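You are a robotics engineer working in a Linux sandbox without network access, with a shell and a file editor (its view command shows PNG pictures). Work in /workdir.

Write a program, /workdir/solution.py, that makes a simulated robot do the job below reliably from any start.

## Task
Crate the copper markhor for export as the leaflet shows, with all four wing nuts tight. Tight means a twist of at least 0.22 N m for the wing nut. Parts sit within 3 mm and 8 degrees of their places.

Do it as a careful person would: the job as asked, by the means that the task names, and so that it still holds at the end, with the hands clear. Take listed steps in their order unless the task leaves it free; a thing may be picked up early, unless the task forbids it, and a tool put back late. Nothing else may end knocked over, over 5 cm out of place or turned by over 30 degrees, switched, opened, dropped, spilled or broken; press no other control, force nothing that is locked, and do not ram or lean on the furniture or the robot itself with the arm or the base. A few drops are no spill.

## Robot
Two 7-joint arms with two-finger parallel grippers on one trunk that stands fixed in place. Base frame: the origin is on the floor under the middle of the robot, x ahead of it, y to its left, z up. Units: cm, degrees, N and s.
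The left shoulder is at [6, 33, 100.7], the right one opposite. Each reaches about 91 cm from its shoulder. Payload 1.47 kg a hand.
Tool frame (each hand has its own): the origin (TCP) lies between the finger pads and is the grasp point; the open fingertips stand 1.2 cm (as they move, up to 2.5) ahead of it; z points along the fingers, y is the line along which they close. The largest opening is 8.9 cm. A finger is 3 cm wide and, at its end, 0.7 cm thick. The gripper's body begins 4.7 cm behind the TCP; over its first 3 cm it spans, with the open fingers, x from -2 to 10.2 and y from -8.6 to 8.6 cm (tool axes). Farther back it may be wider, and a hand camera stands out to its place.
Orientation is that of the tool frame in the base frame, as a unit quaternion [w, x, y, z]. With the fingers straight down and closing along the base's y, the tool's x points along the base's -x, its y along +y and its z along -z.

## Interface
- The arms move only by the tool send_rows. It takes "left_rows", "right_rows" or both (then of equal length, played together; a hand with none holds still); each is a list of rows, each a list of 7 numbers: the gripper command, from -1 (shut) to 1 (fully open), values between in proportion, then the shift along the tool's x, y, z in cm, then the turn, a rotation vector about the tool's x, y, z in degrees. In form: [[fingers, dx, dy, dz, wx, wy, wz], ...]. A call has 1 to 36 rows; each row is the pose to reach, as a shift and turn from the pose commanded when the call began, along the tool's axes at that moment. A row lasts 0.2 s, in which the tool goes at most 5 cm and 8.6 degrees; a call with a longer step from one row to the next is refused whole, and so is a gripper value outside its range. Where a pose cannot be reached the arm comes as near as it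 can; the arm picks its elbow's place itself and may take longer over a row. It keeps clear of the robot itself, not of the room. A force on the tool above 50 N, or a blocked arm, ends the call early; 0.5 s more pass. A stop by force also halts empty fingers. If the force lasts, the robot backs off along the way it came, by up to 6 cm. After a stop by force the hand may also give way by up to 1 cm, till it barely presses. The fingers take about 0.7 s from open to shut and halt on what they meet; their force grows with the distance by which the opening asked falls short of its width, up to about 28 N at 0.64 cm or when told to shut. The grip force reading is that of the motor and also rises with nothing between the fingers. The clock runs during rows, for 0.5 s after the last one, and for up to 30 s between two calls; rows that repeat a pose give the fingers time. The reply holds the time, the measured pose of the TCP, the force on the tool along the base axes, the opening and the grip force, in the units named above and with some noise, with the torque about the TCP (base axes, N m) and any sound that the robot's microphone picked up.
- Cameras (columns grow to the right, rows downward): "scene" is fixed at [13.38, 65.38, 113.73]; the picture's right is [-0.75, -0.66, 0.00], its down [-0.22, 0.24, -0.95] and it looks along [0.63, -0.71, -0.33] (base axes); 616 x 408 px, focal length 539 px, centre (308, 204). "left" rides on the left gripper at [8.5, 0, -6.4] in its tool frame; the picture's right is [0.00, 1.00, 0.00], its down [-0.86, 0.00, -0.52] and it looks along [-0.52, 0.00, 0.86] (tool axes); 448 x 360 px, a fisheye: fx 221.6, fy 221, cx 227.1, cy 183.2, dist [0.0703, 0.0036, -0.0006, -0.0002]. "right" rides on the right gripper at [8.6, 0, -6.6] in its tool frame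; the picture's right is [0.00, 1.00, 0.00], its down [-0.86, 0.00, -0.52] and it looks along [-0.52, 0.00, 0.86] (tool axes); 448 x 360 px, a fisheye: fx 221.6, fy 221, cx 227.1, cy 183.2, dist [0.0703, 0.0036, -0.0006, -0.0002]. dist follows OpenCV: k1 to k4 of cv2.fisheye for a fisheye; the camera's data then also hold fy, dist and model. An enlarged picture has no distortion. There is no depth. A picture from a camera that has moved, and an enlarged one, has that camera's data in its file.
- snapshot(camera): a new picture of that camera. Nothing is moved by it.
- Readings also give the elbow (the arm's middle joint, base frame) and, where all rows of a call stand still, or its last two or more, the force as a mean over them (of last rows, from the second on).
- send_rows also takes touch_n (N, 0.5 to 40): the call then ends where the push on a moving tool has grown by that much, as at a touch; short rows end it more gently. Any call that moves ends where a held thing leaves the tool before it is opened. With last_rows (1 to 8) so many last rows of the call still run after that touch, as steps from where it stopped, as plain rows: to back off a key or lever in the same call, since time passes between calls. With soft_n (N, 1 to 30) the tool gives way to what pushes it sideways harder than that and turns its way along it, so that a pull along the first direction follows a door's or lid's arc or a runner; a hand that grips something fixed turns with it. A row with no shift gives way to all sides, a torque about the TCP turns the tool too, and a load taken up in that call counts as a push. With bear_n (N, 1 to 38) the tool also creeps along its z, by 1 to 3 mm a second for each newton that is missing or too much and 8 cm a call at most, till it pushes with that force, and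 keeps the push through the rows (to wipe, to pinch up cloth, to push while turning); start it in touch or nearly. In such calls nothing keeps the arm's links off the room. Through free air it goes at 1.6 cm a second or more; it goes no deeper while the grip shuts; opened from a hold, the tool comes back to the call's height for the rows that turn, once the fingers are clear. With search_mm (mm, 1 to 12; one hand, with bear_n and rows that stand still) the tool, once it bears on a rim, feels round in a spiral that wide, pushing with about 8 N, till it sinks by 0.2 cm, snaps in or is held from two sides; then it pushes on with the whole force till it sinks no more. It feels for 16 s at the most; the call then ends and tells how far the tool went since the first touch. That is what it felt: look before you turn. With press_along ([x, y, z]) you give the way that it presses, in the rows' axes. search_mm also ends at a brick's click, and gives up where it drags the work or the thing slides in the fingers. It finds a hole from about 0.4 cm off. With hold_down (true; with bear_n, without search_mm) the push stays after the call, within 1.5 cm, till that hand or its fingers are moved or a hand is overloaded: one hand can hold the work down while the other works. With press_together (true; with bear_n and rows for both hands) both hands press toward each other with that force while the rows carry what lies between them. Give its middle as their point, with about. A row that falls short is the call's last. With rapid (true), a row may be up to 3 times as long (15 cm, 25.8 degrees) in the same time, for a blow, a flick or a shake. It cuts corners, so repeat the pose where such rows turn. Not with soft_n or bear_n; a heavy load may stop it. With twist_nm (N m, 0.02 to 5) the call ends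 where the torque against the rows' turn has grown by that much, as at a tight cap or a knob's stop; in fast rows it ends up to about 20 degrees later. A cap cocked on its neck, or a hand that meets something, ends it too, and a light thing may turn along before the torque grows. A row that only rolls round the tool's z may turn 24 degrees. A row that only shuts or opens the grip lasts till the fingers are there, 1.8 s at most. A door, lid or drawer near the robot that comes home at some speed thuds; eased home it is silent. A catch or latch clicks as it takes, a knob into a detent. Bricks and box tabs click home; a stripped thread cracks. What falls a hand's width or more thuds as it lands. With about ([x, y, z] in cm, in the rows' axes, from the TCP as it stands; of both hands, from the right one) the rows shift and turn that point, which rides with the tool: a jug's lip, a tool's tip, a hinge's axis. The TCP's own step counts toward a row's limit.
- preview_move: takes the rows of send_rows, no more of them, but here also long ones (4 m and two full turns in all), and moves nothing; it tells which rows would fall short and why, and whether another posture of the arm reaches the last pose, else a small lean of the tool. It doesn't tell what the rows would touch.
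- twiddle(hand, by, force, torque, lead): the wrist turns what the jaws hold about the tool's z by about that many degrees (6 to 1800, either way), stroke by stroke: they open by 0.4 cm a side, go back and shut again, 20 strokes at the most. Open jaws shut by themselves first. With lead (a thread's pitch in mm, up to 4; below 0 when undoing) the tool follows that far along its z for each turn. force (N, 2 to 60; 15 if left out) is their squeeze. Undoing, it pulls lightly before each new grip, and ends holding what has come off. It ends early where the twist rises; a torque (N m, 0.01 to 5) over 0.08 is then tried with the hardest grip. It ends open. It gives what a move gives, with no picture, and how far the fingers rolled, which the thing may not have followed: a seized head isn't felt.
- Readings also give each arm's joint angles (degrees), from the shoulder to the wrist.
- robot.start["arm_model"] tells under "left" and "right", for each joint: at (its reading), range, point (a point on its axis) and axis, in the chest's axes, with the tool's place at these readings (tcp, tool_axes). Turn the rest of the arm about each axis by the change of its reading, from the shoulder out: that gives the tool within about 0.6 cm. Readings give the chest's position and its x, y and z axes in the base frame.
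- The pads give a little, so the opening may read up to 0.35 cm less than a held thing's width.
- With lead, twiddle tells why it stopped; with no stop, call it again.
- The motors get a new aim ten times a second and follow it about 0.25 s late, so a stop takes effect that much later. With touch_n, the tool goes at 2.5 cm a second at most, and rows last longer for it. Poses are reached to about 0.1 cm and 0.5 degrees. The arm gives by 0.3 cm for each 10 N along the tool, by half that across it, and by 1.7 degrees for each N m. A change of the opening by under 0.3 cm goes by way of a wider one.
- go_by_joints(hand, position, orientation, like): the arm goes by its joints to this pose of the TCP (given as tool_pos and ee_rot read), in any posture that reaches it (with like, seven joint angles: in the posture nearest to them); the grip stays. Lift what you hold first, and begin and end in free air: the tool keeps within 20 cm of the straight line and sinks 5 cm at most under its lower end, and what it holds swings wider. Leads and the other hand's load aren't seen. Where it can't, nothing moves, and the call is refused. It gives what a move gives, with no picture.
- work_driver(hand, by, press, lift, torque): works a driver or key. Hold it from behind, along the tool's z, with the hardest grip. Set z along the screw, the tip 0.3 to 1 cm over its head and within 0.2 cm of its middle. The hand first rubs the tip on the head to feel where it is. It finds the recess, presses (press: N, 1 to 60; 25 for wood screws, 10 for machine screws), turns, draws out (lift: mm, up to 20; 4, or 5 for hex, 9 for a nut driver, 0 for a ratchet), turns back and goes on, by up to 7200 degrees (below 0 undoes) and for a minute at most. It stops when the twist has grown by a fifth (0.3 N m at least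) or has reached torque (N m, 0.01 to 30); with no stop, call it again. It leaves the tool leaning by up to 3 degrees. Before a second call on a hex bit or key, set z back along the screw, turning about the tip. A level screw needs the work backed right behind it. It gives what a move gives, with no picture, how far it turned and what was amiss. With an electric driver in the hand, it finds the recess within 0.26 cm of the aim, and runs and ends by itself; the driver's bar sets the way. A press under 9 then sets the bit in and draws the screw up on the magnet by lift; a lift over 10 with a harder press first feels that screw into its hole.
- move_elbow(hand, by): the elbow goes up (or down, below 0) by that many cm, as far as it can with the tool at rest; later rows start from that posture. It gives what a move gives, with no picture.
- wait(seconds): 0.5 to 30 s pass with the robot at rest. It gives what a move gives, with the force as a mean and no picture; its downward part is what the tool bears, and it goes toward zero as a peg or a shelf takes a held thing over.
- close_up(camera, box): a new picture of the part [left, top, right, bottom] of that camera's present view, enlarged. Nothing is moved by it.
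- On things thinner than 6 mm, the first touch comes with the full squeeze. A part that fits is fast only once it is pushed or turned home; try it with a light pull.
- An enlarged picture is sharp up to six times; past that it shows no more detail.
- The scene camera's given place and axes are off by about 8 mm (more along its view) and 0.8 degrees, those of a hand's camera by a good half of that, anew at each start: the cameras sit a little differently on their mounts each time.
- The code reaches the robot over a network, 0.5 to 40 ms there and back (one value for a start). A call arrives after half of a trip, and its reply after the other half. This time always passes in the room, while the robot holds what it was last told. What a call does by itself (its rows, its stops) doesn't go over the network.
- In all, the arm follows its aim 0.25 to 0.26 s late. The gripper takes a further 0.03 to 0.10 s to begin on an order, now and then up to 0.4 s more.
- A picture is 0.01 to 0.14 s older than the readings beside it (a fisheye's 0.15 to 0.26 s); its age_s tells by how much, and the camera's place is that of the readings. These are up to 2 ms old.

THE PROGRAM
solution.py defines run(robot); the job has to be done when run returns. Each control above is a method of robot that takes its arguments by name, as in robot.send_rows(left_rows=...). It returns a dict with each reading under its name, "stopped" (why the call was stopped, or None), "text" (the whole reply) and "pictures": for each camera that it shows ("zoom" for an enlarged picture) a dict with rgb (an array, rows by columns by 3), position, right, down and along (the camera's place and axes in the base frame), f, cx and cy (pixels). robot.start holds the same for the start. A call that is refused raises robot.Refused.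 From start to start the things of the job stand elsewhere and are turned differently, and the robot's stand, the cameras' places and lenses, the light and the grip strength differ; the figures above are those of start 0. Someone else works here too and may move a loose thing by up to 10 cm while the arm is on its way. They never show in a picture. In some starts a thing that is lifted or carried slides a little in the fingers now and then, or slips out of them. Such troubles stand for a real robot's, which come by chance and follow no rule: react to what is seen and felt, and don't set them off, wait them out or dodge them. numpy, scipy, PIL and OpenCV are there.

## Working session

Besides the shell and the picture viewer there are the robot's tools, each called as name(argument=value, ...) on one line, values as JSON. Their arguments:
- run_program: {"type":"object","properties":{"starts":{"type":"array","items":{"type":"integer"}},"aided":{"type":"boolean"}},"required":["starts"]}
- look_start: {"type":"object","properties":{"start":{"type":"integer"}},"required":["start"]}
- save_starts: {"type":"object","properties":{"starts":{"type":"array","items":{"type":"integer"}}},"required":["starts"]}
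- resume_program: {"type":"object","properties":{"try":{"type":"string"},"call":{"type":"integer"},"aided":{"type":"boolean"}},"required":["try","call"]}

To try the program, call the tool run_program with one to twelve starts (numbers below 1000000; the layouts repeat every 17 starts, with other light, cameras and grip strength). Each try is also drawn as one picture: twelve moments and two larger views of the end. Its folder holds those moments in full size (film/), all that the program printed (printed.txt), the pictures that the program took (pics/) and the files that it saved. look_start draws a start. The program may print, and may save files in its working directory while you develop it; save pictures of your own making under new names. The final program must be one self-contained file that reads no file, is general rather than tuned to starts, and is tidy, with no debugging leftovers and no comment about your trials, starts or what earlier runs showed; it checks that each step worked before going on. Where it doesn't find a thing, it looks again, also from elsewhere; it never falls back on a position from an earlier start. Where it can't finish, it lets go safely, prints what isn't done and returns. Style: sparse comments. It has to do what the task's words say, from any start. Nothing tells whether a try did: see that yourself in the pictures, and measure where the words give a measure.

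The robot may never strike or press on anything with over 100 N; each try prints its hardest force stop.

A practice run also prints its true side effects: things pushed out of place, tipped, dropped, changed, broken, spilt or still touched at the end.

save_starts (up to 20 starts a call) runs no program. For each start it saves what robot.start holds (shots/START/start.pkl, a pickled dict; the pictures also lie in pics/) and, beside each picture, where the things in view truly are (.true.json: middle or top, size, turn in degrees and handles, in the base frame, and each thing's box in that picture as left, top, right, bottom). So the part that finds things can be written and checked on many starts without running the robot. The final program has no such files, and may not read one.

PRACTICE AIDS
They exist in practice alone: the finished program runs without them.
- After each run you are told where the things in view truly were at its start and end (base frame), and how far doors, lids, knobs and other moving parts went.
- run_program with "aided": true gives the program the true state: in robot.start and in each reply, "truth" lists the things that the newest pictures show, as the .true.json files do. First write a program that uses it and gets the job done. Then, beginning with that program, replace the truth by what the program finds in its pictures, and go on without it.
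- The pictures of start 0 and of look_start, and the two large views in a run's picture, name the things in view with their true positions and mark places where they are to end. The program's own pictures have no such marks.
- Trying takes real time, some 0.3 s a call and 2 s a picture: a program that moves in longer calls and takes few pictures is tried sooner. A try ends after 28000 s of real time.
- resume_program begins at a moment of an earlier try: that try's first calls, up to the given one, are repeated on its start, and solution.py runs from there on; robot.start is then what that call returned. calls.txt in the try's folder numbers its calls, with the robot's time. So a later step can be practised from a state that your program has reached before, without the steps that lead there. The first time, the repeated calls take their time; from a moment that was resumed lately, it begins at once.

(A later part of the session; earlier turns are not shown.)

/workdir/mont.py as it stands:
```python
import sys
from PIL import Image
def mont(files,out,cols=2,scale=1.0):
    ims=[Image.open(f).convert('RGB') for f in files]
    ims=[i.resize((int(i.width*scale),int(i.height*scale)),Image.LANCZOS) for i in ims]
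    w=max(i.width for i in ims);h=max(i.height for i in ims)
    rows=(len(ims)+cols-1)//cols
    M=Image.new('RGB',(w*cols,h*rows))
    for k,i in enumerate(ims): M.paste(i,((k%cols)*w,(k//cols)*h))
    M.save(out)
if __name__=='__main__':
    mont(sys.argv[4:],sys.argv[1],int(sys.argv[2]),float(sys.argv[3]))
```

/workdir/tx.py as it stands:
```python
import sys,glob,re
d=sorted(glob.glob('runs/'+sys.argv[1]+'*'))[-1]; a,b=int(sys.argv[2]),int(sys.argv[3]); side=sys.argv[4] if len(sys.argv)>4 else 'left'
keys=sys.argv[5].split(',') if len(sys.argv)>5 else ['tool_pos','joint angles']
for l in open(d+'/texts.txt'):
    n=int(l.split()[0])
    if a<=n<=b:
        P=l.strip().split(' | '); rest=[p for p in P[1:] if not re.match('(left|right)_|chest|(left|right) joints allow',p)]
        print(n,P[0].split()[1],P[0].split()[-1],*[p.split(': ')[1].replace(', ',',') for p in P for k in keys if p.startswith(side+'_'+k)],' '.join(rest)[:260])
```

```bash
cd /workdir; grep -v "^[0-9]* found" runs/026_start4/notes.txt | tail -60 | cut -c1-170; cat runs/026_start4/trace.txt | tail -20
```

```text
421 crate right 0.79 <56.87 -5.08 73.92|-0.1 -0.1 0.7>
422 crate left 0.78 <56.91 -4.95 73.81|0.0 0.0 0.9>
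424 confirm long slat 0.96 <0.03 0.12 -0.03|2.1 0.1 0.0>
424 == state saved; real 591 s, clock 497
424 choose long slat left <5.40 0.49 4.11|164.0 0.0 0.0> <63.26 -4.86 79.71|0.0 0.0 90.9> 0.63
430 check long slat 0.97 <-0.33 -0.05 -0.00|0.0 0.0 -0.1>
433 gripped long slat 0.58 <0.01 -0.54 0.03|1.1 -0.0 0.3> [-9.80 -0.60 2.90]
434 carry [2.14 2.14 2.14 2.14 11.44 13.06]
438 crate right 0.76 <56.87 -5.08 73.93|-0.1 -0.1 0.7>
439 crate left 0.76 <57.03 -5.05 73.83|0.0 0.0 1.1>
441 held long slat 0.95 <0.76 -0.15 0.08|-0.2 -0.1 0.1> 0.58
445 aim [0.03 -0.01 0.47] [0.05 -0.26 -0.00]
447 down [0.03 -0.12 0.64] [-0.60 -1.00 0.00]
448   ~ row 3 (left hand): it sank and bears again, or is held from two sides []
448 felt [-0.46 -0.46 -2.60] [-0.10 -0.10 0.90]
449 down [-0.02 -0.12 -0.45] [-2.20 -1.40 0.10]
453 crate right 0.76 <56.81 -4.87 73.84|-0.1 0.1 1.6>
454 crate left 0.61 <56.96 -4.95 73.84|0.0 0.0 1.9>
456 confirm long slat 0.61 <-0.02 -0.04 -0.58|1.2 -0.2 0.5>
456 == state saved; real 661 s, clock 542
456 choose short slat left <2.40 0.00 4.17|180.0 0.0 0.0> <57.28 -14.29 79.74|-0.0 -0.0 -178.1> 0.63
462 check short slat 1.00 <-0.19 0.02 0.00|0.0 0.0 0.0>
467 gripped short slat 0.59 <-0.02 0.07 0.12|0.0 -0.2 0.1> [-0.10 -0.70 0.70]
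468 carry [3.38 3.38 4.35 13.10 13.10 13.10]
473 crate right 0.76 <56.79 -4.96 73.91|-0.1 -0.1 1.5>
474 crate left 0.68 <56.81 -4.99 73.86|0.0 0.0 1.6>
476 held short slat 0.61 <-0.07 0.06 -0.57|1.8 0.1 0.1> 0.59
481 aim [0.00 0.03 0.37] [0.10 0.11 -0.09]
483 down [0.00 0.06 1.57] [-0.20 0.10 -0.60]
484   ~ row 3 (left hand): it sank and bears again, or is held from two sides []
484 felt [0.07 0.04 -1.69] [-0.40 0.50 0.10]
485 down [0.09 0.04 -0.16] [0.00 0.50 4.60]
489 crate right 0.78 <56.55 -5.04 73.95|-0.1 -0.1 0.5>
490 crate left 0.67 <56.62 -5.01 73.83|0.0 0.0 0.7>
492 confirm short slat 0.65 <-0.02 -0.01 -0.58|0.1 0.8 -0.7>
492 == state saved; real 738 s, clock 586
492 choose short slat left <2.40 0.00 4.17|180.0 0.0 0.0> <56.51 4.33 79.73|0.0 0.0 0.7> 0.66
498 check short slat 1.00 <-0.12 -0.01 0.00|0.0 0.0 -0.1>
501 gripped short slat 0.62 <-0.03 0.05 -0.13|-0.2 -0.0 0.1> [0.10 0.20 0.50]
502 carry [2.20 2.20 2.20 2.20 10.95 13.08]
506 crate right 0.76 <56.60 -5.01 73.92|-0.1 -0.2 0.5>
507 crate left 0.67 <56.74 -4.83 73.87|0.0 0.0 0.9>
509 held short slat 0.87 <0.14 0.00 0.12|1.1 -0.5 0.3> 0.62
514 aim [-0.04 -0.12 0.49] [-0.09 -0.14 0.26]
515 down [0.04 -0.04 0.05] [0.20 -0.20 1.00]
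519 crate right 0.74 <56.60 -5.02 73.92|-0.1 -0.2 0.4>
520 crate left 0.64 <56.70 -4.83 73.86|0.0 0.0 0.9>
522 confirm short slat 0.95 <-0.03 0.02 -0.02|0.9 0.0 -0.0>
522 == state saved; real 779 s, clock 619
522 choose lid right <3.00 0.00 3.57|180.0 0.0 0.0> <56.70 -4.83 83.46|0.0 0.0 90.9> 0.65
528 crate right 0.50 <56.68 -4.98 73.98|0.0 0.0 0.6>
529 crate left 0.73 <56.64 -4.77 73.78|-0.0 0.5 0.7>
530 crate right 0.48 <56.68 -4.96 73.91|0.0 0.0 0.7>
535 check lid 0.81 <-0.12 0.01 -0.05|0.0 0.0 0.0>
539 gripped lid 2.79 <0.11 0.05 -0.02|-0.3 -0.1 0.1> [-0.10 0.00 0.20]
540 carry [2.24 13.14 13.15 13.15 13.17 13.17]
541   ~  ['heard: thud, thud, thud, thud']
544 crate left 0.19 <54.86 -6.35 73.95|0.7 1.0 0.6>
544 TROUBLE the crate is not where it was
544 FAILED Trouble the crate is not where it was
    ~~~~~~~~~~~~^^^^^^^^^^^^^^
  File "solution.py", line 1339, in attempt
    step(*arguments)
    ~~~~^^^^^^^^^^^^
  File "solution.py", line 1224, in set_lid
    self.seat(arm, place, ROD_TOP - LID_SEAT, (0.3, 0.1, 0.3, 2, 4, 1))
    ~~~~~~~~~^^^^^^^^^^^^^^^^^^^^^^^^^^^^^^^^^^^^^^^^^^^^^^^^^^^^^^^^^^
  File "solution.py", line 1072, in seat
    self.measure_held(arm, slack)
    ~~~~~~~~~~~~~~~~~^^^^^^^^^^^^
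  File "solution.py", line 1054, in measure_held
    views = self.both_views(arm, thing)
  File "solution.py", line 937, in both_views
    self.watch(arm, thing)
    ~~~~~~~~~~^^^^^^^^^^^^
  File "solution.py", line 926, in watch
    seen = self.fit_crate(self.other(arm), (0.5,) * 6, thing)
  File "solution.py", line 914, in fit_crate
    raise Trouble("the crate is not where it was")
<run_path>.Trouble: the crate is not where it was
```

```bash
cd /workdir; grep -v "^[0-9]* found" runs/026_start5/notes.txt | grep -E "slat|down|felt|aim|TROUBLE|FAIL|~|lid" | tail -90 | cut -c1-150
```

```text
275 down [-0.10 -0.02 -0.04] [-0.40 0.90 0.30]
282 choose long slat left <5.40 0.00 4.17|180.0 0.0 0.0> <50.74 -5.17 75.98|-0.0 -0.0 -90.4> 0.65
288 check long slat 1.00 <-0.16 0.04 0.00|0.0 0.0 0.2>
292 gripped long slat 0.59 <0.07 0.07 -0.23|0.1 -0.1 -0.2> [0.70 -0.30 0.80]
301 held long slat 0.91 <-0.06 -0.09 -0.06|0.2 -0.2 -0.2> 0.59
303 aim [-0.02 0.03 0.48] [-0.17 -0.02 0.31]
304 down [-0.06 0.04 0.06] [0.60 -0.20 0.70]
311 confirm long slat 0.90 <0.09 -0.12 0.14|-0.4 -1.0 0.0>
311 choose long slat left <5.40 0.00 4.17|180.0 0.0 0.0> <63.32 -5.25 75.97|0.0 0.0 89.6> 0.63
317 check long slat 1.00 <-0.06 0.02 0.00|0.0 0.0 0.1>
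322 gripped long slat 0.61 <-0.00 -0.01 -0.04|-0.3 -0.2 0.1> [0.40 -0.40 1.70]
331 held long slat 0.91 <0.24 0.04 0.10|-0.9 -0.5 -0.6> 0.61
332 aim [-0.01 0.01 0.31] [-0.11 -0.23 0.15]
333 down [-0.22 -0.02 -0.00] [1.80 -0.50 0.60]
340 confirm long slat 0.89 <-0.10 0.07 0.01|-0.8 -0.2 0.5>
340 choose short slat left <2.40 0.00 4.17|180.0 0.0 0.0> <56.82 -14.49 75.96|0.0 0.0 179.4> 0.63
346 check short slat 1.00 <0.10 -0.03 -0.00|0.0 0.0 0.1>
349 gripped short slat 0.60 <-0.15 -0.09 -0.03|-0.1 0.2 -0.2> [-0.30 0.30 -0.10]
358 held short slat 0.90 <0.14 0.01 0.20|-0.2 -0.6 -0.3> 0.60
359 aim [-0.04 -0.02 0.46] [-0.13 -0.13 0.15]
360 down [-0.11 -0.02 0.08] [0.50 0.00 1.20]
367 confirm short slat 0.86 <0.16 -0.09 0.04|-0.8 0.6 -0.4>
367 choose short slat left <2.40 0.00 4.17|180.0 0.0 0.0> <57.08 4.05 76.06|0.0 0.0 -0.3> 0.61
373 check short slat 1.00 <0.04 -0.03 0.00|0.0 0.0 0.1>
376 gripped short slat 0.62 <0.02 0.08 -0.07|0.2 -0.0 -0.2> [2.90 -0.20 0.00]
385 held short slat 0.92 <0.27 0.04 0.24|0.1 -0.8 -0.2> 0.62
390 aim [0.01 0.01 0.42] [0.31 -0.43 -0.30]
391 down [-0.02 0.23 0.03] [1.10 -1.40 1.10]
398 confirm short slat 0.80 <0.01 0.05 0.06|0.1 -0.1 0.1>
398 choose long slat left <5.40 0.25 4.16|172.0 0.0 0.0> <50.47 -4.92 79.80|-0.0 -0.0 -90.2> 0.65
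404 check long slat 0.95 <-0.05 0.04 -0.00|0.0 0.0 0.2>
408 gripped long slat 0.61 <0.06 -0.15 -0.02|0.5 0.0 -0.2> [-6.20 1.60 1.40]
418 held long slat 0.88 <-0.13 0.21 0.12|0.3 -0.7 -0.1> 0.61
423 aim [-0.09 0.01 0.42] [0.05 0.19 0.02]
424 down [0.17 -0.08 0.05] [0.60 0.00 0.50]
431 confirm long slat 0.91 <-0.00 0.12 -0.25|0.5 -0.7 -0.0>
431 choose long slat left <5.40 0.49 4.11|164.0 0.0 0.0> <63.32 -5.10 79.63|0.0 0.0 89.9> 0.63
437 check long slat 0.97 <0.01 0.02 -0.00|0.0 0.0 -0.0>
441 gripped long slat 0.59 <-0.07 -0.45 0.07|0.7 0.2 -0.1> [-9.70 0.40 1.40]
449 held long slat 0.93 <0.90 -0.11 -0.57|-0.6 -4.7 -0.4> 0.59
451 aim [0.03 -0.01 0.48] [0.13 -0.33 -0.36]
453 down [0.07 -0.12 3.19] [0.60 -1.60 -0.40]
454   ~ row 3 (left hand): it sank and bears again, or is held from two sides []
454 felt [-0.05 0.05 -2.27] [0.40 0.30 0.20]
455 down [-0.07 -0.27 0.48] [0.60 -1.50 0.20]
463 confirm long slat 0.67 <0.03 0.13 -0.45|2.5 -1.5 1.3>
463 choose short slat left <2.40 0.00 4.17|180.0 0.0 0.0> <57.28 -14.40 79.74|-0.0 -0.0 -179.4> 0.63
469 check short slat 1.00 <0.01 -0.08 0.00|0.0 0.0 0.6>
472 gripped short slat 0.60 <0.08 -0.08 0.12|0.1 -0.1 -0.3> [0.70 0.10 -0.10]
481 held short slat 0.92 <0.15 0.00 0.28|-0.3 0.6 -0.1> 0.60
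486 aim [0.01 -0.01 0.35] [0.13 0.30 0.25]
487 down [0.18 -0.01 -0.00] [-0.70 0.60 0.40]
494 confirm short slat 0.92 <-0.10 -0.00 0.01|-0.6 -0.1 0.0>
494 choose short slat left <2.40 0.00 4.17|180.0 0.0 0.0> <57.14 4.17 79.83|0.0 0.0 0.5> 0.66
500 check short slat 1.00 <-0.03 -0.05 0.00|0.0 0.0 0.1>
504 gripped short slat 0.59 <-0.06 0.04 -0.03|0.1 -0.2 0.1> [0.40 0.40 0.00]
512 held short slat 0.87 <0.25 0.10 0.30|0.1 -0.7 -0.6> 0.59
517 aim [0.04 -0.09 0.45] [0.01 0.07 -0.00]
518 down [0.00 0.12 0.02] [0.50 -0.70 1.20]
525 confirm short slat 0.93 <-0.03 0.07 -0.02|-0.2 -0.2 0.0>
525 choose lid right <3.00 0.00 3.57|180.0 0.0 0.0> <57.13 -4.97 83.55|0.0 0.0 90.8> 0.65
538 check lid 0.80 <-0.07 0.04 -0.00|0.0 0.0 -0.1>
541 gripped lid 2.79 <0.02 0.05 0.07|-0.2 -0.0 -0.4> [-0.60 -0.20 0.00]
549 held lid 0.61 <-0.14 -0.06 0.11|-0.1 0.6 0.2> 2.79
551 aim [-0.02 -0.00 0.42] [0.22 0.03 -0.20]
552 down [0.04 0.09 2.04] [-0.30 0.60 -2.20]
553   ~ row 3 (right hand): it sank and bears again, or is held from two sides []
553 felt [-0.16 -0.12 -0.43] [-0.40 3.20 0.30]
554 down [-0.01 -0.07 1.60] [0.80 2.10 -0.90]
555 felt [-0.29 0.14 0.00] [-0.40 1.30 0.30]
561 held lid 0.67 <-0.02 0.04 0.27|0.1 7.4 0.0> 2.79
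564 aim [-0.04 0.01 0.38] [0.06 0.03 0.23]
565 down [-0.07 0.02 2.55] [0.20 1.40 1.80]
566 felt [0.06 -0.07 -0.35] [0.90 -0.10 1.90]
567 down [0.03 0.02 2.17] [0.50 -1.30 -1.40]
568   ~ row 3 (right hand): it sank and bears again, or is held from two sides []
568 felt [-0.06 -0.13 -0.94] [-0.30 0.90 -2.20]
570 down [-0.04 0.06 0.43] [0.20 -0.10 -0.60]
577 confirm lid 0.69 <0.17 0.23 0.52|0.2 1.9 -0.4>
746 TROUBLE the wing nut is not where it was
781 felt [0.22 0.12 0.02] [0.30 0.50 1.10]
943 felt [-0.07 -0.18 0.10] [1.20 0.70 2.90]
1085 TROUBLE the crate is not where it was
1096 TROUBLE there is no way to grip the wing nut
1106 TROUBLE there is no way to grip the wing nut
1115 TROUBLE there is no way to grip the wing nut
1125 TROUBLE there is no way to grip the wing nut
1135 TROUBLE there is no way to grip the wing nut
1145   ~ out of reach
1145 FAILED Trouble the right arm did not get where it was sent
```

```bash
cd /workdir; python3 tx.py 026_start4 533 544 right "tool_pos,ee_rot,contact_force,gripper_width"; python3 tx.py 026_start4 533 544 left "tool_pos,ee_rot"; ls runs/026_start4 runs/026_start4/film; ls runs/026_start4/show | tail -12
```

```text
533 send_rows 648.7 [74.01,-30.8,83.28] [-0.003,0.734,0.679,0.0] [0.1,0.6,-0.2] 4.37 
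534 wait 649.7 [74.01,-30.81,83.33] [-0.003,0.734,0.679,0.0] [0.2,0.0,-0.6] 4.37 
535 close_up own 
536 send_rows 650.8 [74.39,-30.87,80.31] [0.002,0.734,0.679,-0.002] [0.5,0.0,0.2] 4.37 
537 send_rows 651.7 [74.27,-30.84,80.24] [-0.002,0.734,0.679,0.0] [0.1,0.4,0.0] 4.37 
538 send_rows 653.4 [74.32,-30.76,77.41] [0.003,0.734,0.679,0.002] [-0.6,-0.1,0.9] 4.37 
539 send_rows 654.5 [74.3,-30.76,77.32] [0.003,0.734,0.679,0.001] [-0.1,0.0,0.2] 2.79 
540 send_rows 655.7 [74.24,-30.89,79.54] [0.002,0.734,0.679,0.002] [0.4,-0.2,-2.4] 2.79 
541 send_rows 660.3 [56.88,-1.91,90.67] [0.003,0.702,0.712,-0.001] [-0.5,0.3,-1.8] 2.79 heard: thud, thud, thud, thud
542 send_rows 661.1 [56.58,-1.91,90.06] [0.004,0.705,0.709,0.002] [-0.9,1.2,-1.0] 2.79 
543 wait 662.2 [56.6,-1.85,89.99] [0.003,0.704,0.71,0.002] [0.6,0.6,-1.2] 2.79 
544 close_up own 
533 send_rows 648.7 [38.0,33.03,100.69] [0.267,0.439,0.847,-0.138] 
534 wait 649.7 [38.0,33.03,100.69] [0.267,0.439,0.847,-0.138] 
535 close_up own 
536 send_rows 650.8 [37.99,33.03,100.69] [0.267,0.439,0.847,-0.138] 
537 send_rows 651.7 [38.0,33.04,100.69] [0.267,0.439,0.847,-0.138] 
538 send_rows 653.4 [38.0,33.03,100.69] [0.267,0.439,0.847,-0.138] 
539 send_rows 654.5 [38.0,33.03,100.69] [0.267,0.439,0.847,-0.138] 
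540 send_rows 655.7 [38.01,33.03,100.69] [0.267,0.439,0.847,-0.138] 
541 send_rows 660.3 [38.0,33.03,100.69] [0.267,0.439,0.847,-0.138] heard: thud, thud, thud, thud
542 send_rows 661.1 [38.0,33.03,100.69] [0.267,0.439,0.847,-0.138] 
543 wait 662.2 [38.0,33.04,100.69] [0.267,0.439,0.847,-0.138] 
544 close_up own 
runs/026_start4:
calls.txt
film
film.png
notes.txt
pics
printed.txt
show
solution.py
start.pkl
state_122.pkl
state_182.pkl
state_213.pkl
state_239.pkl
state_267.pkl
state_298.pkl
state_329.pkl
state_360.pkl
state_393.pkl
state_424.pkl
state_456.pkl
state_492.pkl
state_522.pkl
state_96.pkl
texts.txt
trace.txt
views

runs/026_start4/film:
00_0s.png
01_30s.png
02_70s.png
03_91s.png
04_119s.png
05_150s.png
06_212s.png
07_271s.png
08_338s.png
09_420s.png
10_582s.png
11_662s.png
0507_crate_l.jpg
0509_shortslat_l.jpg
0509_shortslat_r.jpg
0519_crate_r.jpg
0520_crate_l.jpg
0522_shortslat_l.jpg
0522_shortslat_r.jpg
0528_crate_r.jpg
0529_crate_l.jpg
0530_crate_r.jpg
0535_lid_r.jpg
0544_crate_l.jpg
```

```bash
cd /workdir; python3 mont.py tmp/a.png 4 0.8 $(ls runs/026_start4/show/*.jpg | tail -12)
```

```text
(no output)
```

View /workdir/tmp/a.png

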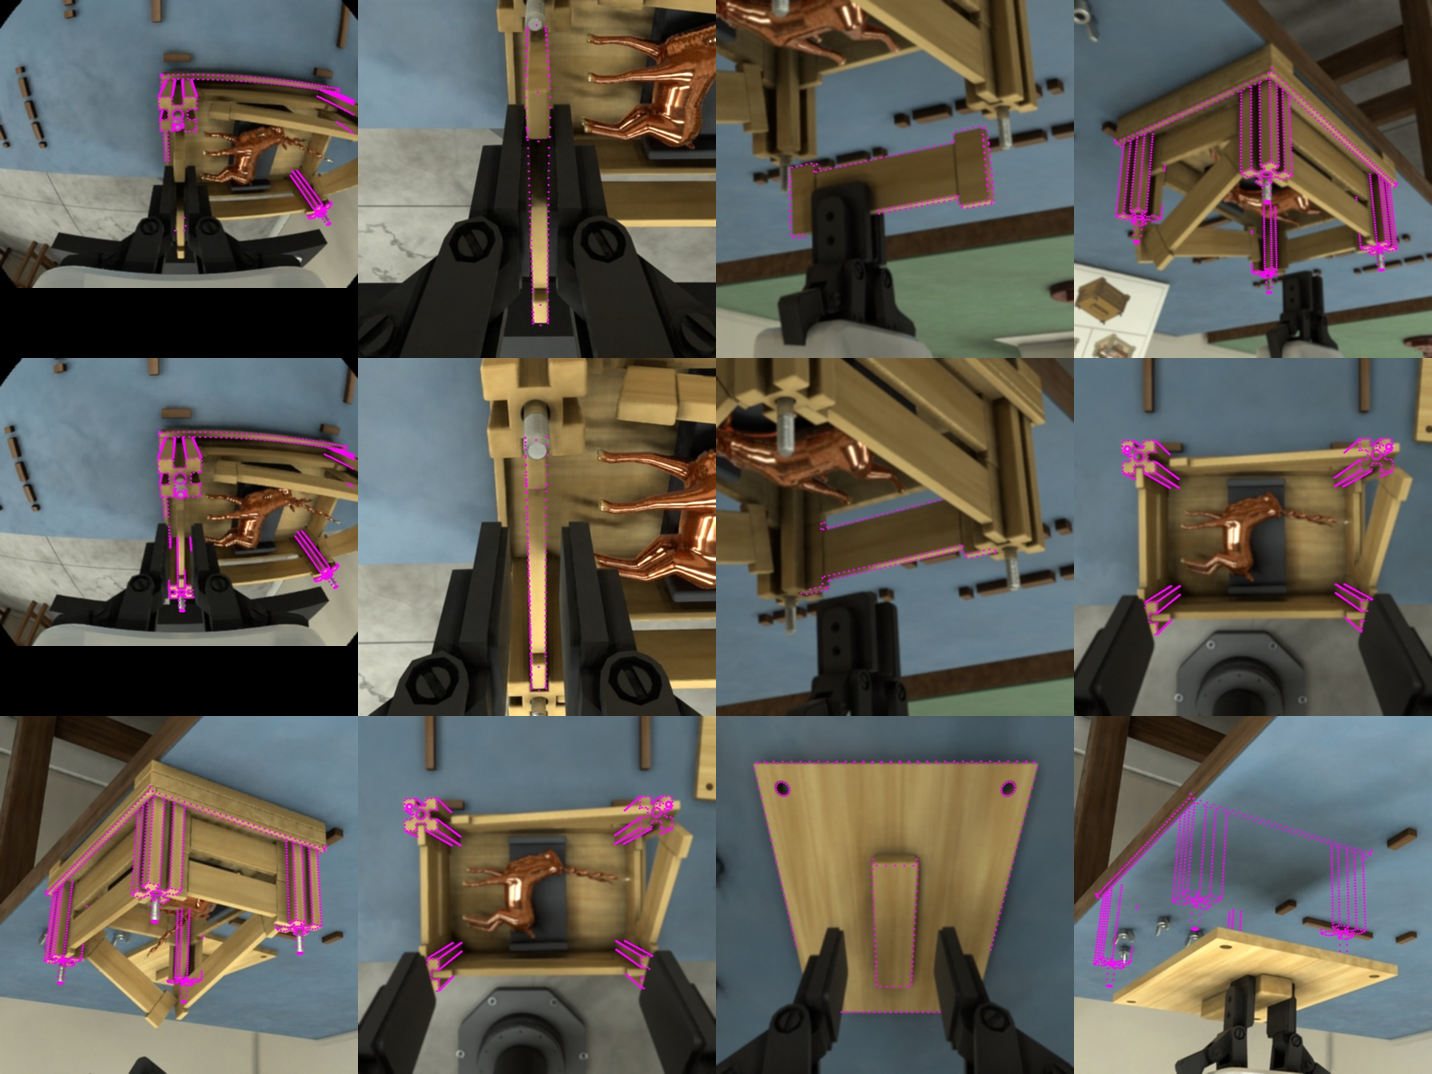

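```bash
cd /workdir; python3 mont.py tmp/a.png 4 0.9 runs/026_start4/show/04{30,38,39,41,53,54,56}_*.jpg runs/026_start5/show/04{49,63}_*.jpg; ls runs/026_start4/show/04{30,38,39,41,53,54,56}_*.jpg runs/026_start5/show/04{49,63}_*.jpg | wc -l; for s in 0 2 1; do echo start $s;  grep -v "^[0-9]* found" runs/026_start$s/notes.txt | grep -E "slat|down|felt|aim|TROUBLE|FAIL|~" | awk '/choose long/{n++} n>=3' | head -24 | cut -c1-130; done
```

```text
13
start 0
408 choose long slat left <4.40 0.61 4.07|160.0 0.0 0.0> <50.94 -4.17 79.59|0.0 0.0 -87.9> 0.65
414 check long slat 0.99 <-0.18 -0.06 -0.02|0.0 0.0 0.1>
417 gripped long slat 0.60 <0.00 -0.05 0.01|0.0 0.2 -0.0> [-0.80 0.50 1.70]
427 held long slat 0.84 <-0.05 0.15 -0.10|0.0 -0.5 0.4> 0.60
431 aim [-0.00 0.03 0.35] [-0.24 0.26 0.22]
432 down [0.03 -0.06 0.05] [-0.80 0.30 0.60]
439 confirm long slat 0.99 <0.01 0.06 -0.04|1.0 -0.1 0.2>
439 choose long slat left <5.40 0.25 4.16|172.0 0.0 0.0> <63.71 -3.83 79.65|0.0 0.0 91.9> 0.63
445 check long slat 0.96 <-0.16 -0.05 -0.01|0.0 0.0 0.1>
448 gripped long slat 0.60 <-0.08 -0.18 0.15|0.8 0.1 0.1> [-4.90 -0.10 1.90]
456 held long slat 0.92 <0.20 0.00 0.12|-1.3 -0.3 -0.1> 0.60
457 aim [-0.04 -0.02 0.39] [-0.09 -0.03 -0.16]
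459 down [-0.09 0.05 0.55] [-0.30 -1.30 0.80]
467 held long slat 0.58 <-0.19 -0.08 0.28|-1.5 -8.1 0.4> 0.60
469 aim [-0.02 0.02 0.44] [0.06 0.03 0.01]
472 down [-0.05 0.14 2.02] [-0.40 -0.40 0.50]
473   ~ row 3 (left hand): it sank and bears again, or is held from two sides []
473 felt [-0.60 -0.82 -1.82] [-1.20 1.10 1.80]
474 down [-0.58 -0.59 0.20] [0.10 1.00 1.00]
482 confirm long slat 0.59 <0.05 0.14 -0.34|0.9 0.4 0.6>
482 choose short slat left <2.40 0.00 4.17|180.0 0.0 0.0> <57.82 -12.52 79.70|-0.0 -0.0 -177.8> 0.63
488 check short slat 1.00 <-0.10 -0.01 0.00|0.0 0.0 0.4>
493 gripped short slat 0.62 <0.07 -0.03 -0.04|0.1 0.2 0.1> [-1.10 -0.40 -0.30]
502 held short slat 0.67 <0.24 -0.02 -0.32|0.4 0.6 0.2> 0.62
start 2
405 choose long slat left <5.40 0.25 4.16|172.0 0.0 0.0> <50.69 -4.58 79.81|0.0 0.0 -88.1> 0.65
411 check long slat 0.96 <-0.13 0.01 -0.00|0.0 0.0 0.0>
414 gripped long slat 0.60 <0.02 -0.05 -0.04|0.2 -0.2 -0.1> [-2.90 -0.30 1.00]
416   ~ row 1 (left hand): the held thing left the tool []
416 TROUBLE something slipped out of the left hand
427 choose long slat left <5.40 0.25 4.16|172.0 0.0 0.0> <50.69 -4.58 79.81|0.0 0.0 -88.1> 0.65
432 check long slat 0.95 <-0.18 -0.01 -0.00|0.0 0.0 -0.1>
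436 gripped long slat 0.61 <-0.14 -0.08 0.03|0.1 -0.1 -0.3> [-3.20 -0.30 0.00]
446 held long slat 0.90 <0.17 0.04 0.22|0.6 -0.6 0.2> 0.61
450 aim [0.00 0.02 0.44] [0.13 -0.10 0.18]
451 down [-0.08 -0.06 0.07] [0.40 0.60 1.10]
458 confirm long slat 0.92 <0.08 -0.08 0.01|0.1 -0.7 0.0>
458 choose long slat left <5.40 0.49 4.11|164.0 0.0 0.0> <63.36 -4.32 79.80|0.0 0.0 91.7> 0.63
464 check long slat 0.97 <-0.12 -0.00 -0.01|0.0 0.0 0.1>
468 gripped long slat 0.60 <-0.11 -0.30 0.13|0.8 0.1 -0.2> [-7.60 0.50 1.20]
476 held long slat 0.85 <0.27 0.21 -0.03|-3.2 -1.7 0.0> 0.60
481 aim [-0.01 0.05 0.33] [0.28 0.27 0.24]
483 down [0.01 -0.01 0.69] [1.70 1.20 1.00]
484   ~ row 3 (left hand): it sank and bears again, or is held from two sides []
484 felt [0.21 -0.15 -0.82] [-0.20 1.00 0.50]
485 down [0.15 -0.08 -0.12] [2.40 -1.20 2.80]
492 confirm long slat 0.59 <0.01 -0.10 -0.64|1.9 1.6 -0.7>
492 choose short slat left <2.40 0.00 4.17|180.0 0.0 0.0> <57.52 -14.05 79.76|-0.0 -0.0 -178.0> 0.63
498 check short slat 0.89 <-0.02 0.00 -0.00|0.0 0.0 0.0>
start 1
335 choose long slat left <5.40 0.25 4.16|172.0 0.0 0.0> <63.60 -4.61 76.06|0.0 0.0 91.2> 0.63
340 check long slat 0.93 <-0.21 -0.06 -0.00|0.0 0.0 -0.1>
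343 gripped long slat 0.57 <0.19 -0.17 -0.06|0.3 0.1 0.0> [-2.10 1.20 0.80]
352 held long slat 0.94 <0.17 0.04 0.19|-1.8 0.1 0.3> 0.57
355 aim [-0.02 0.01 0.45] [-0.10 0.00 -0.02]
356 down [0.06 -0.08 -0.00] [0.10 0.30 1.30]
363 confirm long slat 0.80 <-0.01 0.04 0.01|-0.0 0.1 0.2>
363 choose short slat left <2.40 0.00 4.17|180.0 0.0 0.0> <57.68 -14.24 76.16|-0.0 -0.0 -178.5> 0.63
369 check short slat 0.99 <-0.17 -0.02 0.00|0.0 0.0 -0.1>
373 gripped short slat 0.59 <0.15 -0.02 0.15|-0.2 0.4 -0.0> [0.50 -0.50 0.10]
382 held short slat 0.88 <-0.05 -0.01 -0.41|-0.6 0.3 0.4> 0.59
383 aim [-0.04 -0.00 0.51] [-0.19 -0.03 -0.24]
384 down [-0.05 -0.06 -0.16] [0.00 -0.90 -0.70]
391 confirm short slat 0.80 <0.02 -0.04 0.04|-1.7 -0.3 0.1>
391 choose short slat left <2.40 0.00 4.17|180.0 0.0 0.0> <57.08 4.43 76.01|0.0 0.0 1.4> 0.61
397 check short slat 0.99 <-0.14 0.02 0.00|0.0 0.0 -0.2>
401 gripped short slat 0.61 <-0.09 0.02 0.16|0.2 -0.1 0.1> [1.80 0.30 0.30]
410 held short slat 0.84 <0.16 -0.14 -0.68|0.4 -6.0 0.1> 0.61
415 aim [-0.06 0.01 0.41] [0.20 0.12 0.30]
416 down [0.15 0.07 -0.05] [-0.10 -1.50 0.40]
423 confirm short slat 0.75 <0.03 0.34 -0.03|1.8 1.0 2.2>
423 choose long slat left <5.40 0.49 4.11|164.0 0.0 0.0> <51.01 -4.96 79.75|0.0 0.0 -88.6> 0.65
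429 check long slat 0.96 <-0.26 -0.09 -0.00|0.0 0.0 -0.0>
432 gripped long slat 0.60 <0.03 -0.37 0.14|1.0 0.2 0.2> [-10.50 1.00 2.60]
```

View /workdir/tmp/a.png

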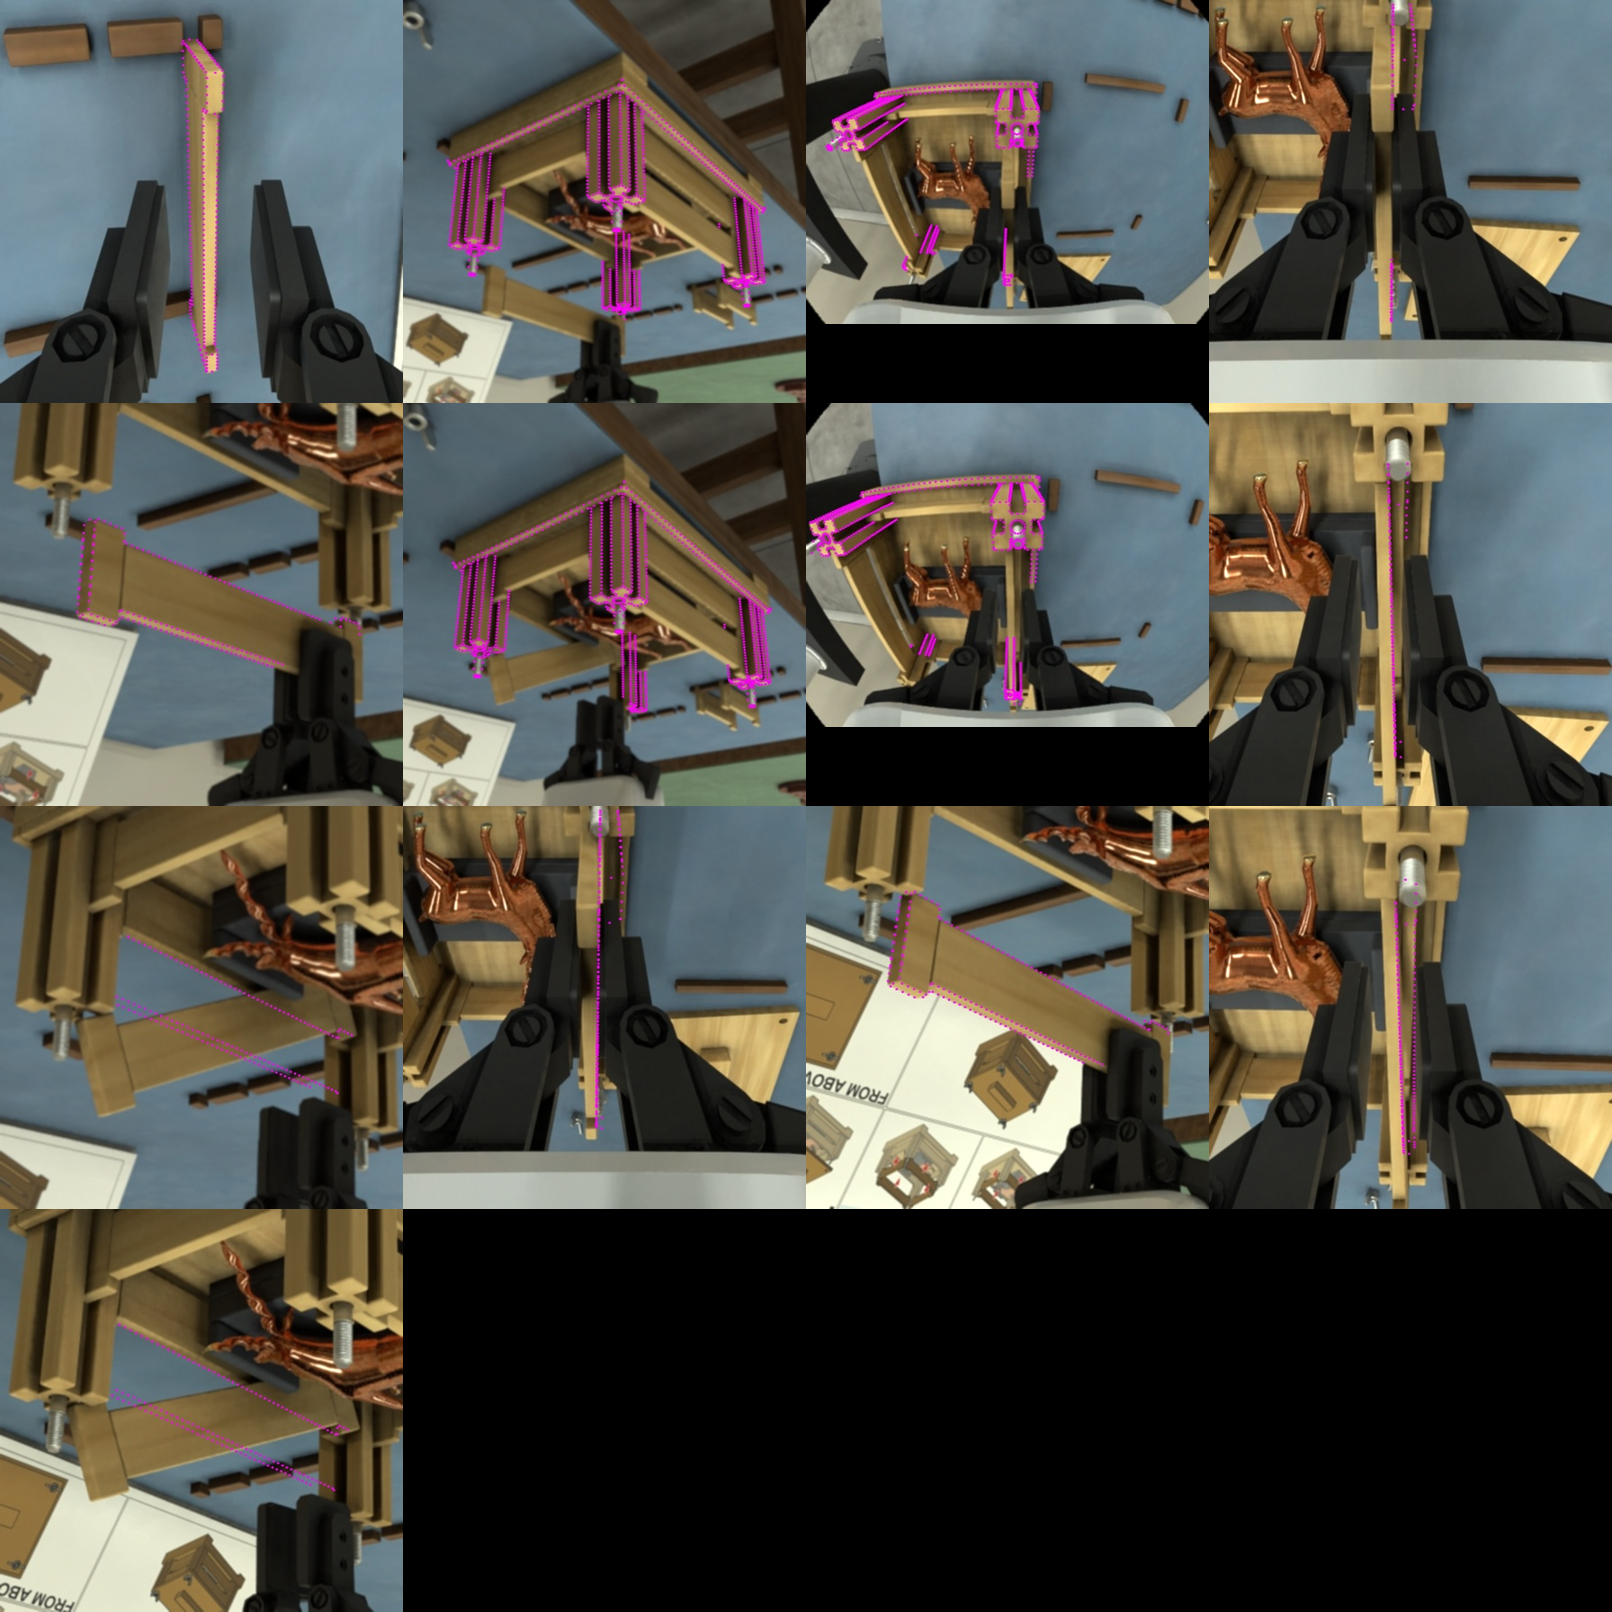

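```bash
cd /workdir; for d in runs/02[0-6]*; do echo "$d picks=$(grep -c gripped $d/notes.txt) :: $(awk '/gripped/{k=$3" "$4; g=$1} /left the tool/{printf "[slip %s +%d] ", k, $1-g} /TROUBLE/ && !/slipped/{printf "(%s %s %s %s %s %s) ",$1,$4,$5,$6,$7,$8} /heard/{printf "{%s %s} ",$1,$4}' $d/notes.txt | cut -c1-330)"; done; for d in runs/02[0-6]*; do awk -v d=$d '/ held /{s=$0; gsub(/[<>|]/," ",s); n=split(s,a," "); x=a[n-6];z=a[n-4];r=a[n-2]; if (z<-0.35||r>3||r<-3) print d,$0}' $d/notes.txt; done | cut -c6-120
```

```text
runs/020_start1 picks=4 :: (248 post does not go into) 
runs/020_start3 picks=18 :: (572 lid was not gripped ) (586 is no way to grip) (598 is no way to grip) (615 wing nut was not gripped) {618 thud']} (626 is no way to grip) (642 fingers met something at the) 
runs/020_start6 picks=15 :: (69 foam is not where it) (581 crate is not where it) 
runs/021_start1 picks=7 :: [slip post 2.60 +3] (298 crate is not where it) 
runs/021_start6 picks=8 :: 
runs/022_start6 picks= :: 
runs/023_start3 picks=9 :: 
runs/023_start6 picks=9 :: 
runs/024_start1 picks=7 :: (319 crate is not where it) 
runs/024_start6 picks=11 :: (810 crate is not where it) (822 is no way to grip) (831 is no way to grip) 
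runs/025_start0 picks=1 :: 
runs/025_start1 picks=1 :: 
runs/025_start2 picks=1 :: 
runs/025_start4 picks=1 :: 
runs/025_start5 picks=1 :: 
runs/025_start6 picks=1 :: 
runs/026_start0 picks=19 :: 
runs/026_start1 picks=12 :: [slip long slat +2] {315 10} 
runs/026_start2 picks=21 :: [slip long slat +2] [slip lid 2.80 +3] 
runs/026_start4 picks=15 :: {541 thud,} (544 crate is not where it) 
runs/026_start5 picks=18 :: (746 wing nut is not where) (1085 crate is not where it) (1096 is no way to grip) (1106 is no way to grip) (1115 is no way to grip) (1125 is no way to grip) (1135 is no way to grip) 
020_start3 107 held markhor 0.67 <-0.08 0.15 -0.39|-0.2 0.1 0.1> 6.49
021_start1 193   ~ row 3 (left hand): the held thing left the tool []
023_start3 510   ~ row 3 (right hand): it sank and bears again, or is held from two sides []
023_start6 323 held wing nut 0.76 <0.24 -0.02 0.10|0.2 5.3 0.8> 1.37
024_start6 320   ~ row 3 (right hand): it sank and bears again, or is held from two sides []
026_start0 325   ~ row 3 (left hand): it sank and bears again, or is held from two sides []
026_start0 332 held long slat 0.56 <-0.66 0.02 -0.37|2.1 5.9 0.3> 0.61
026_start0 467 held long slat 0.58 <-0.19 -0.08 0.28|-1.5 -8.1 0.4> 0.60
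026_start0 473   ~ row 3 (left hand): it sank and bears again, or is held from two sides []
026_start0 517 held short slat 0.56 <0.17 -0.07 -0.39|-1.1 -1.9 -0.1> 0.62
026_start0 596 held lid 0.68 <-0.20 -0.02 0.27|0.0 10.2 -0.3> 2.79
026_start0 607 held lid 0.69 <-0.17 0.00 0.31|0.2 10.3 0.2> 2.79
026_start0 613   ~ row 3 (right hand): it sank and bears again, or is held from two sides []
026_start0 646   ~ row 3 (right hand): it sank and bears again, or is held from two sides []
026_start0 1054   ~ row 3 (right hand): it sank and bears again, or is held from two sides []
026_start1 315   ~ row 10 (left hand): the held thing left the tool ['heard: thud']
026_start1 382 held short slat 0.88 <-0.05 -0.01 -0.41|-0.6 0.3 0.4> 0.59
026_start1 410 held short slat 0.84 <0.16 -0.14 -0.68|0.4 -6.0 0.1> 0.61
026_start2 336 held long slat 0.61 <0.33 -0.73 -1.42|-0.8 1.4 -1.1> 0.62
026_start2 416   ~ row 1 (left hand): the held thing left the tool []
026_start2 484   ~ row 3 (left hand): it sank and bears again, or is held from two sides []
026_start2 570   ~ row 11 (right hand): the held thing left the tool []
026_start2 746   ~ row 3 (right hand): it sank and bears again, or is held from two sides []
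026_start4 317 held long slat 0.95 <0.27 -0.10 -0.40|-0.8 -0.9 0.4> 0.59
026_start4 448   ~ row 3 (left hand): it sank and bears again, or is held from two sides []
026_start4 476 held short slat 0.61 <-0.07 0.06 -0.57|1.8 0.1 0.1> 0.59
026_start4 484   ~ row 3 (left hand): it sank and bears again, or is held from two sides []
026_start5 449 held long slat 0.93 <0.90 -0.11 -0.57|-0.6 -4.7 -0.4> 0.59
026_start5 454   ~ row 3 (left hand): it sank and bears again, or is held from two sides []
026_start5 553   ~ row 3 (right hand): it sank and bears again, or is held from two sides []
026_start5 561 held lid 0.67 <-0.02 0.04 0.27|0.1 7.4 0.0> 2.79
026_start5 568   ~ row 3 (right hand): it sank and bears again, or is held from two sides []grep: runs/022_start6/notes.txt: No such file or directory
awk: fatal: cannot open file `runs/022_start6/notes.txt' for reading: No such file or directory
awk: fatal: cannot open file `runs/022_start6/notes.txt' for reading: No such file or directory
```

```bash
cd /workdir; for s in 0 2; do grep -E "again|step|back|lifted|hangs|set |home|confirm wing|touch" runs/026_start$s/notes.txt | awk '/step/{printf "%s/%s ",$3,$4; next} {print "\n"$0}' | grep -v '^$' | cut -c1-330 | tail -42; done
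```

```text
325   ~ row 3 (left hand): it sank and bears again, or is held from two sides []
473   ~ row 3 (left hand): it sank and bears again, or is held from two sides []
613   ~ row 3 (right hand): it sank and bears again, or is held from two sides []
644 touch [0.08 -0.01 -0.48] 110.02 1.42 [-0.20 -1.00 0.40] [0.01 0.00 0.00]
645 touch [0.05 -0.02 -0.48] 110.01 1.42 [0.30 -0.40 0.00] [0.04 -0.01 0.02]
646   ~ row 3 (right hand): it sank and bears again, or is held from two sides []
19.80/0.10 16.86/0.12 14.03/0.18 11.17/0.24 8.28/0.21 5.07/0.19 2.01/0.22 -1.03/0.18 -3.97/0.19 -6.86/0.19 -9.74/0.20 -12.74/0.20 -15.71/0.20 -18.82/0.19 -21.93/0.22 -24.92/0.23 -28.02/0.21 -31.01/0.22 -33.66/0.20 -36.99/0.24 -39.76/0.21 -42.77/0.21 -46.15/0.21 -48.82/0.21 -51.88/0.20 -59.03/0.24 -61.94/0.26 -65.24/0.22 -68.07/0
814 confirm wing nut 0.58 <0.19 -0.01 0.16|-0.3 -0.1 0.4>
835 touch [0.11 -0.00 -0.62] 103.83 1.37 [1.20 0.10 0.00] [0.00 -0.08 -0.03]
80.62/0.13 77.53/0.20 74.61/0.20 71.56/0.17 68.67/0.21 65.39/0.22 62.78/0.27 59.59/0.25 56.67/0.33 
918 confirm wing nut 0.92 <-0.03 -0.01 0.12|0.3 -0.2 0.1>
940 touch [0.03 0.01 -0.64] 109.99 1.42 [0.20 0.50 0.40] [0.01 -0.02 -0.02]
82.06/0.16 79.05/0.21 75.81/0.13 72.96/0.15 69.89/0.22 66.86/0.21 64.05/0.18 61.06/0.21 58.10/0.24 54.96/0.29 52.16/0.31 49.00/0.31 46.03/0.33 
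1031 confirm wing nut 0.72 <-0.10 0.04 -0.11|-0.2 -0.1 1.3>
1052 touch [-0.03 0.08 -0.13] 112.05 1.42 [0.40 -0.10 -0.20] [0.01 -0.02 0.01]
1053 touch [0.17 0.03 -0.01] 112.03 1.42 [0.00 0.80 0.10] [0.01 0.01 0.00]
1054   ~ row 3 (right hand): it sank and bears again, or is held from two sides []
70.41/0.16 67.15/0.15 64.30/0.16 61.70/0.22 58.39/0.18 55.63/0.20 52.30/0.29 49.23/0.30 46.63/0.34 
1139 confirm wing nut 0.85 <0.02 0.01 0.01|0.0 0.3 1.1>
1147 again 1.32
79.39/-0.03 76.30/0.02 73.45/0.03 70.71/0.03 67.54/0.00 64.70/0.04 61.38/0.00 58.43/0.00 55.81/0.06 52.46/0.02 49.69/0.04 46.36/0.03 43.63/0.01 40.68/0.00 37.61/0.01 34.37/0.01 31.75/-0.02 28.62/0.02 25.50/0.00 22.47/-0.01 19.71/0.01 16.67/0.03 13.62/0.01 10.56/0.04 7.72/-0.03 
1183 again 1.39
70.96/0.06 67.50/0.04 64.47/0.00 61.44/-0.04 58.40/-0.02 56.10/0.18 53.01/0.34 
1201 again 1.38
61.19/0.01 58.66/0.06 55.46/0.00 52.19/-0.06 49.40/-0.06 46.67/0.18 43.81/0.42 
1222 again 1.41
62.42/0.02 59.63/0.01 56.28/-0.01 53.40/-0.04 50.38/-0.03 47.64/0.14 45.02/0.32 41.74/0.30 38.89/0.39 
1245 back <-0.17 -0.84 13.53|-118.7 -117.3 -24.9>
1252 lifted 2.81 [0.80 0.60 -9.00] [-0.10 0.06 0.01]
1256 hangs <0.35 0.10 -0.11|0.3 -2.4 -1.0> <0.20 0.54 -0.11|0.3 -2.2 -0.5>
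1258 set [0.04 -0.05 -0.12] [2.10 -1.30 -4.30]
1265 home <0.01 -0.01 -0.07|0.0 0.0 0.2>
484   ~ row 3 (left hand): it sank and bears again, or is held from two sides []
636 touch [0.03 -0.07 -0.67] 110.03 1.42 [0.40 0.20 0.00] [0.00 0.02 -0.01]
74.45/0.07 71.69/0.09 68.37/0.17 65.52/0.18 62.85/0.21 59.27/0.22 56.41/0.29 53.61/0.25 50.59/0.30 47.43/0.34 
720 confirm wing nut 0.75 <-0.22 0.06 -0.03|0.5 -2.8 0.8>
744 touch [-0.11 -0.02 0.01] 109.09 1.42 [0.40 0.10 1.70] [0.00 -0.01 0.02]
745 touch [-0.12 0.01 -0.01] 109.06 1.42 [-0.90 -0.70 -0.30] [-0.03 0.04 0.02]
746   ~ row 3 (right hand): it sank and bears again, or is held from two sides []
70.94/0.12 68.00/0.17 64.88/0.15 62.20/0.20 59.35/0.21 55.93/0.26 53.03/0.29 50.07/0.27 46.98/0.29 44.01/0.33 
831 confirm wing nut 0.80 <0.12 -0.13 -0.04|-0.0 0.6 -2.8>
851 touch [0.05 0.11 -0.01] 110.63 1.39 [0.30 -0.50 0.60] [0.02 0.01 0.00]
852 touch [-0.01 -0.05 -0.70] 110.66 1.39 [-0.40 0.90 0.30] [0.01 -0.04 0.02]
73.87/0.13 71.12/0.13 67.96/0.22 64.93/0.17 61.93/0.21 58.90/0.24 56.02/0.23 53.31/0.28 50.01/0.31 46.96/0.27 44.28/0.34 
942 confirm wing nut 0.76 <-0.17 0.00 -0.16|0.1 -0.7 0.8>
969 touch [0.03 0.04 -0.59] 109.67 1.39 [-0.30 0.50 1.10] [0.06 -0.05 -0.03]
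70.26/0.13 67.73/0.13 64.32/0.16 61.72/0.22 58.50/0.25 55.58/0.27 52.58/0.29 49.47/0.28 46.64/0.31 43.88/0.32 40.88/0.38 
1061 confirm wing nut 0.83 <0.08 -0.01 0.10|0.1 -0.1 1.2>
1067 again 1.40
56.00/0.09 53.31/0.01 50.24/0.05 47.01/-0.05 43.88/-0.05 41.33/0.16 38.39/0.37 
1085 again 1.39
54.17/0.05 51.35/0.01 48.28/-0.03 45.16/-0.01 42.29/0.09 39.79/0.26 36.63/0.28 33.53/0.31 30.72/0.36 
1111 again 1.39
51.73/0.07 48.63/0.02 45.50/0.01 42.31/0.02 39.57/-0.05 36.94/0.20 34.11/0.39 
1130 again 1.38
49.60/0.07 46.32/0.04 43.29/0.01 40.15/-0.05 37.42/0.00 34.80/0.28 31.89/0.40 
1149 back <-0.17 -1.04 13.57|-115.8 -114.0 -29.5>
1155 lifted 2.82 [-0.40 0.10 -8.20] [-0.09 0.04 -0.01]
1159 hangs <0.14 0.10 -0.37|-0.2 -1.0 -0.6> <0.77 -0.16 -0.37|0.8 -1.7 -0.6>
1163 set [0.04 0.04 0.31] [-1.10 -0.50 2.90]
1167 set [0.17 -0.11 0.09] [1.70 -1.50 -1.50]
1174 home <-0.11 -0.05 0.22|0.0 0.0 -0.6>
```

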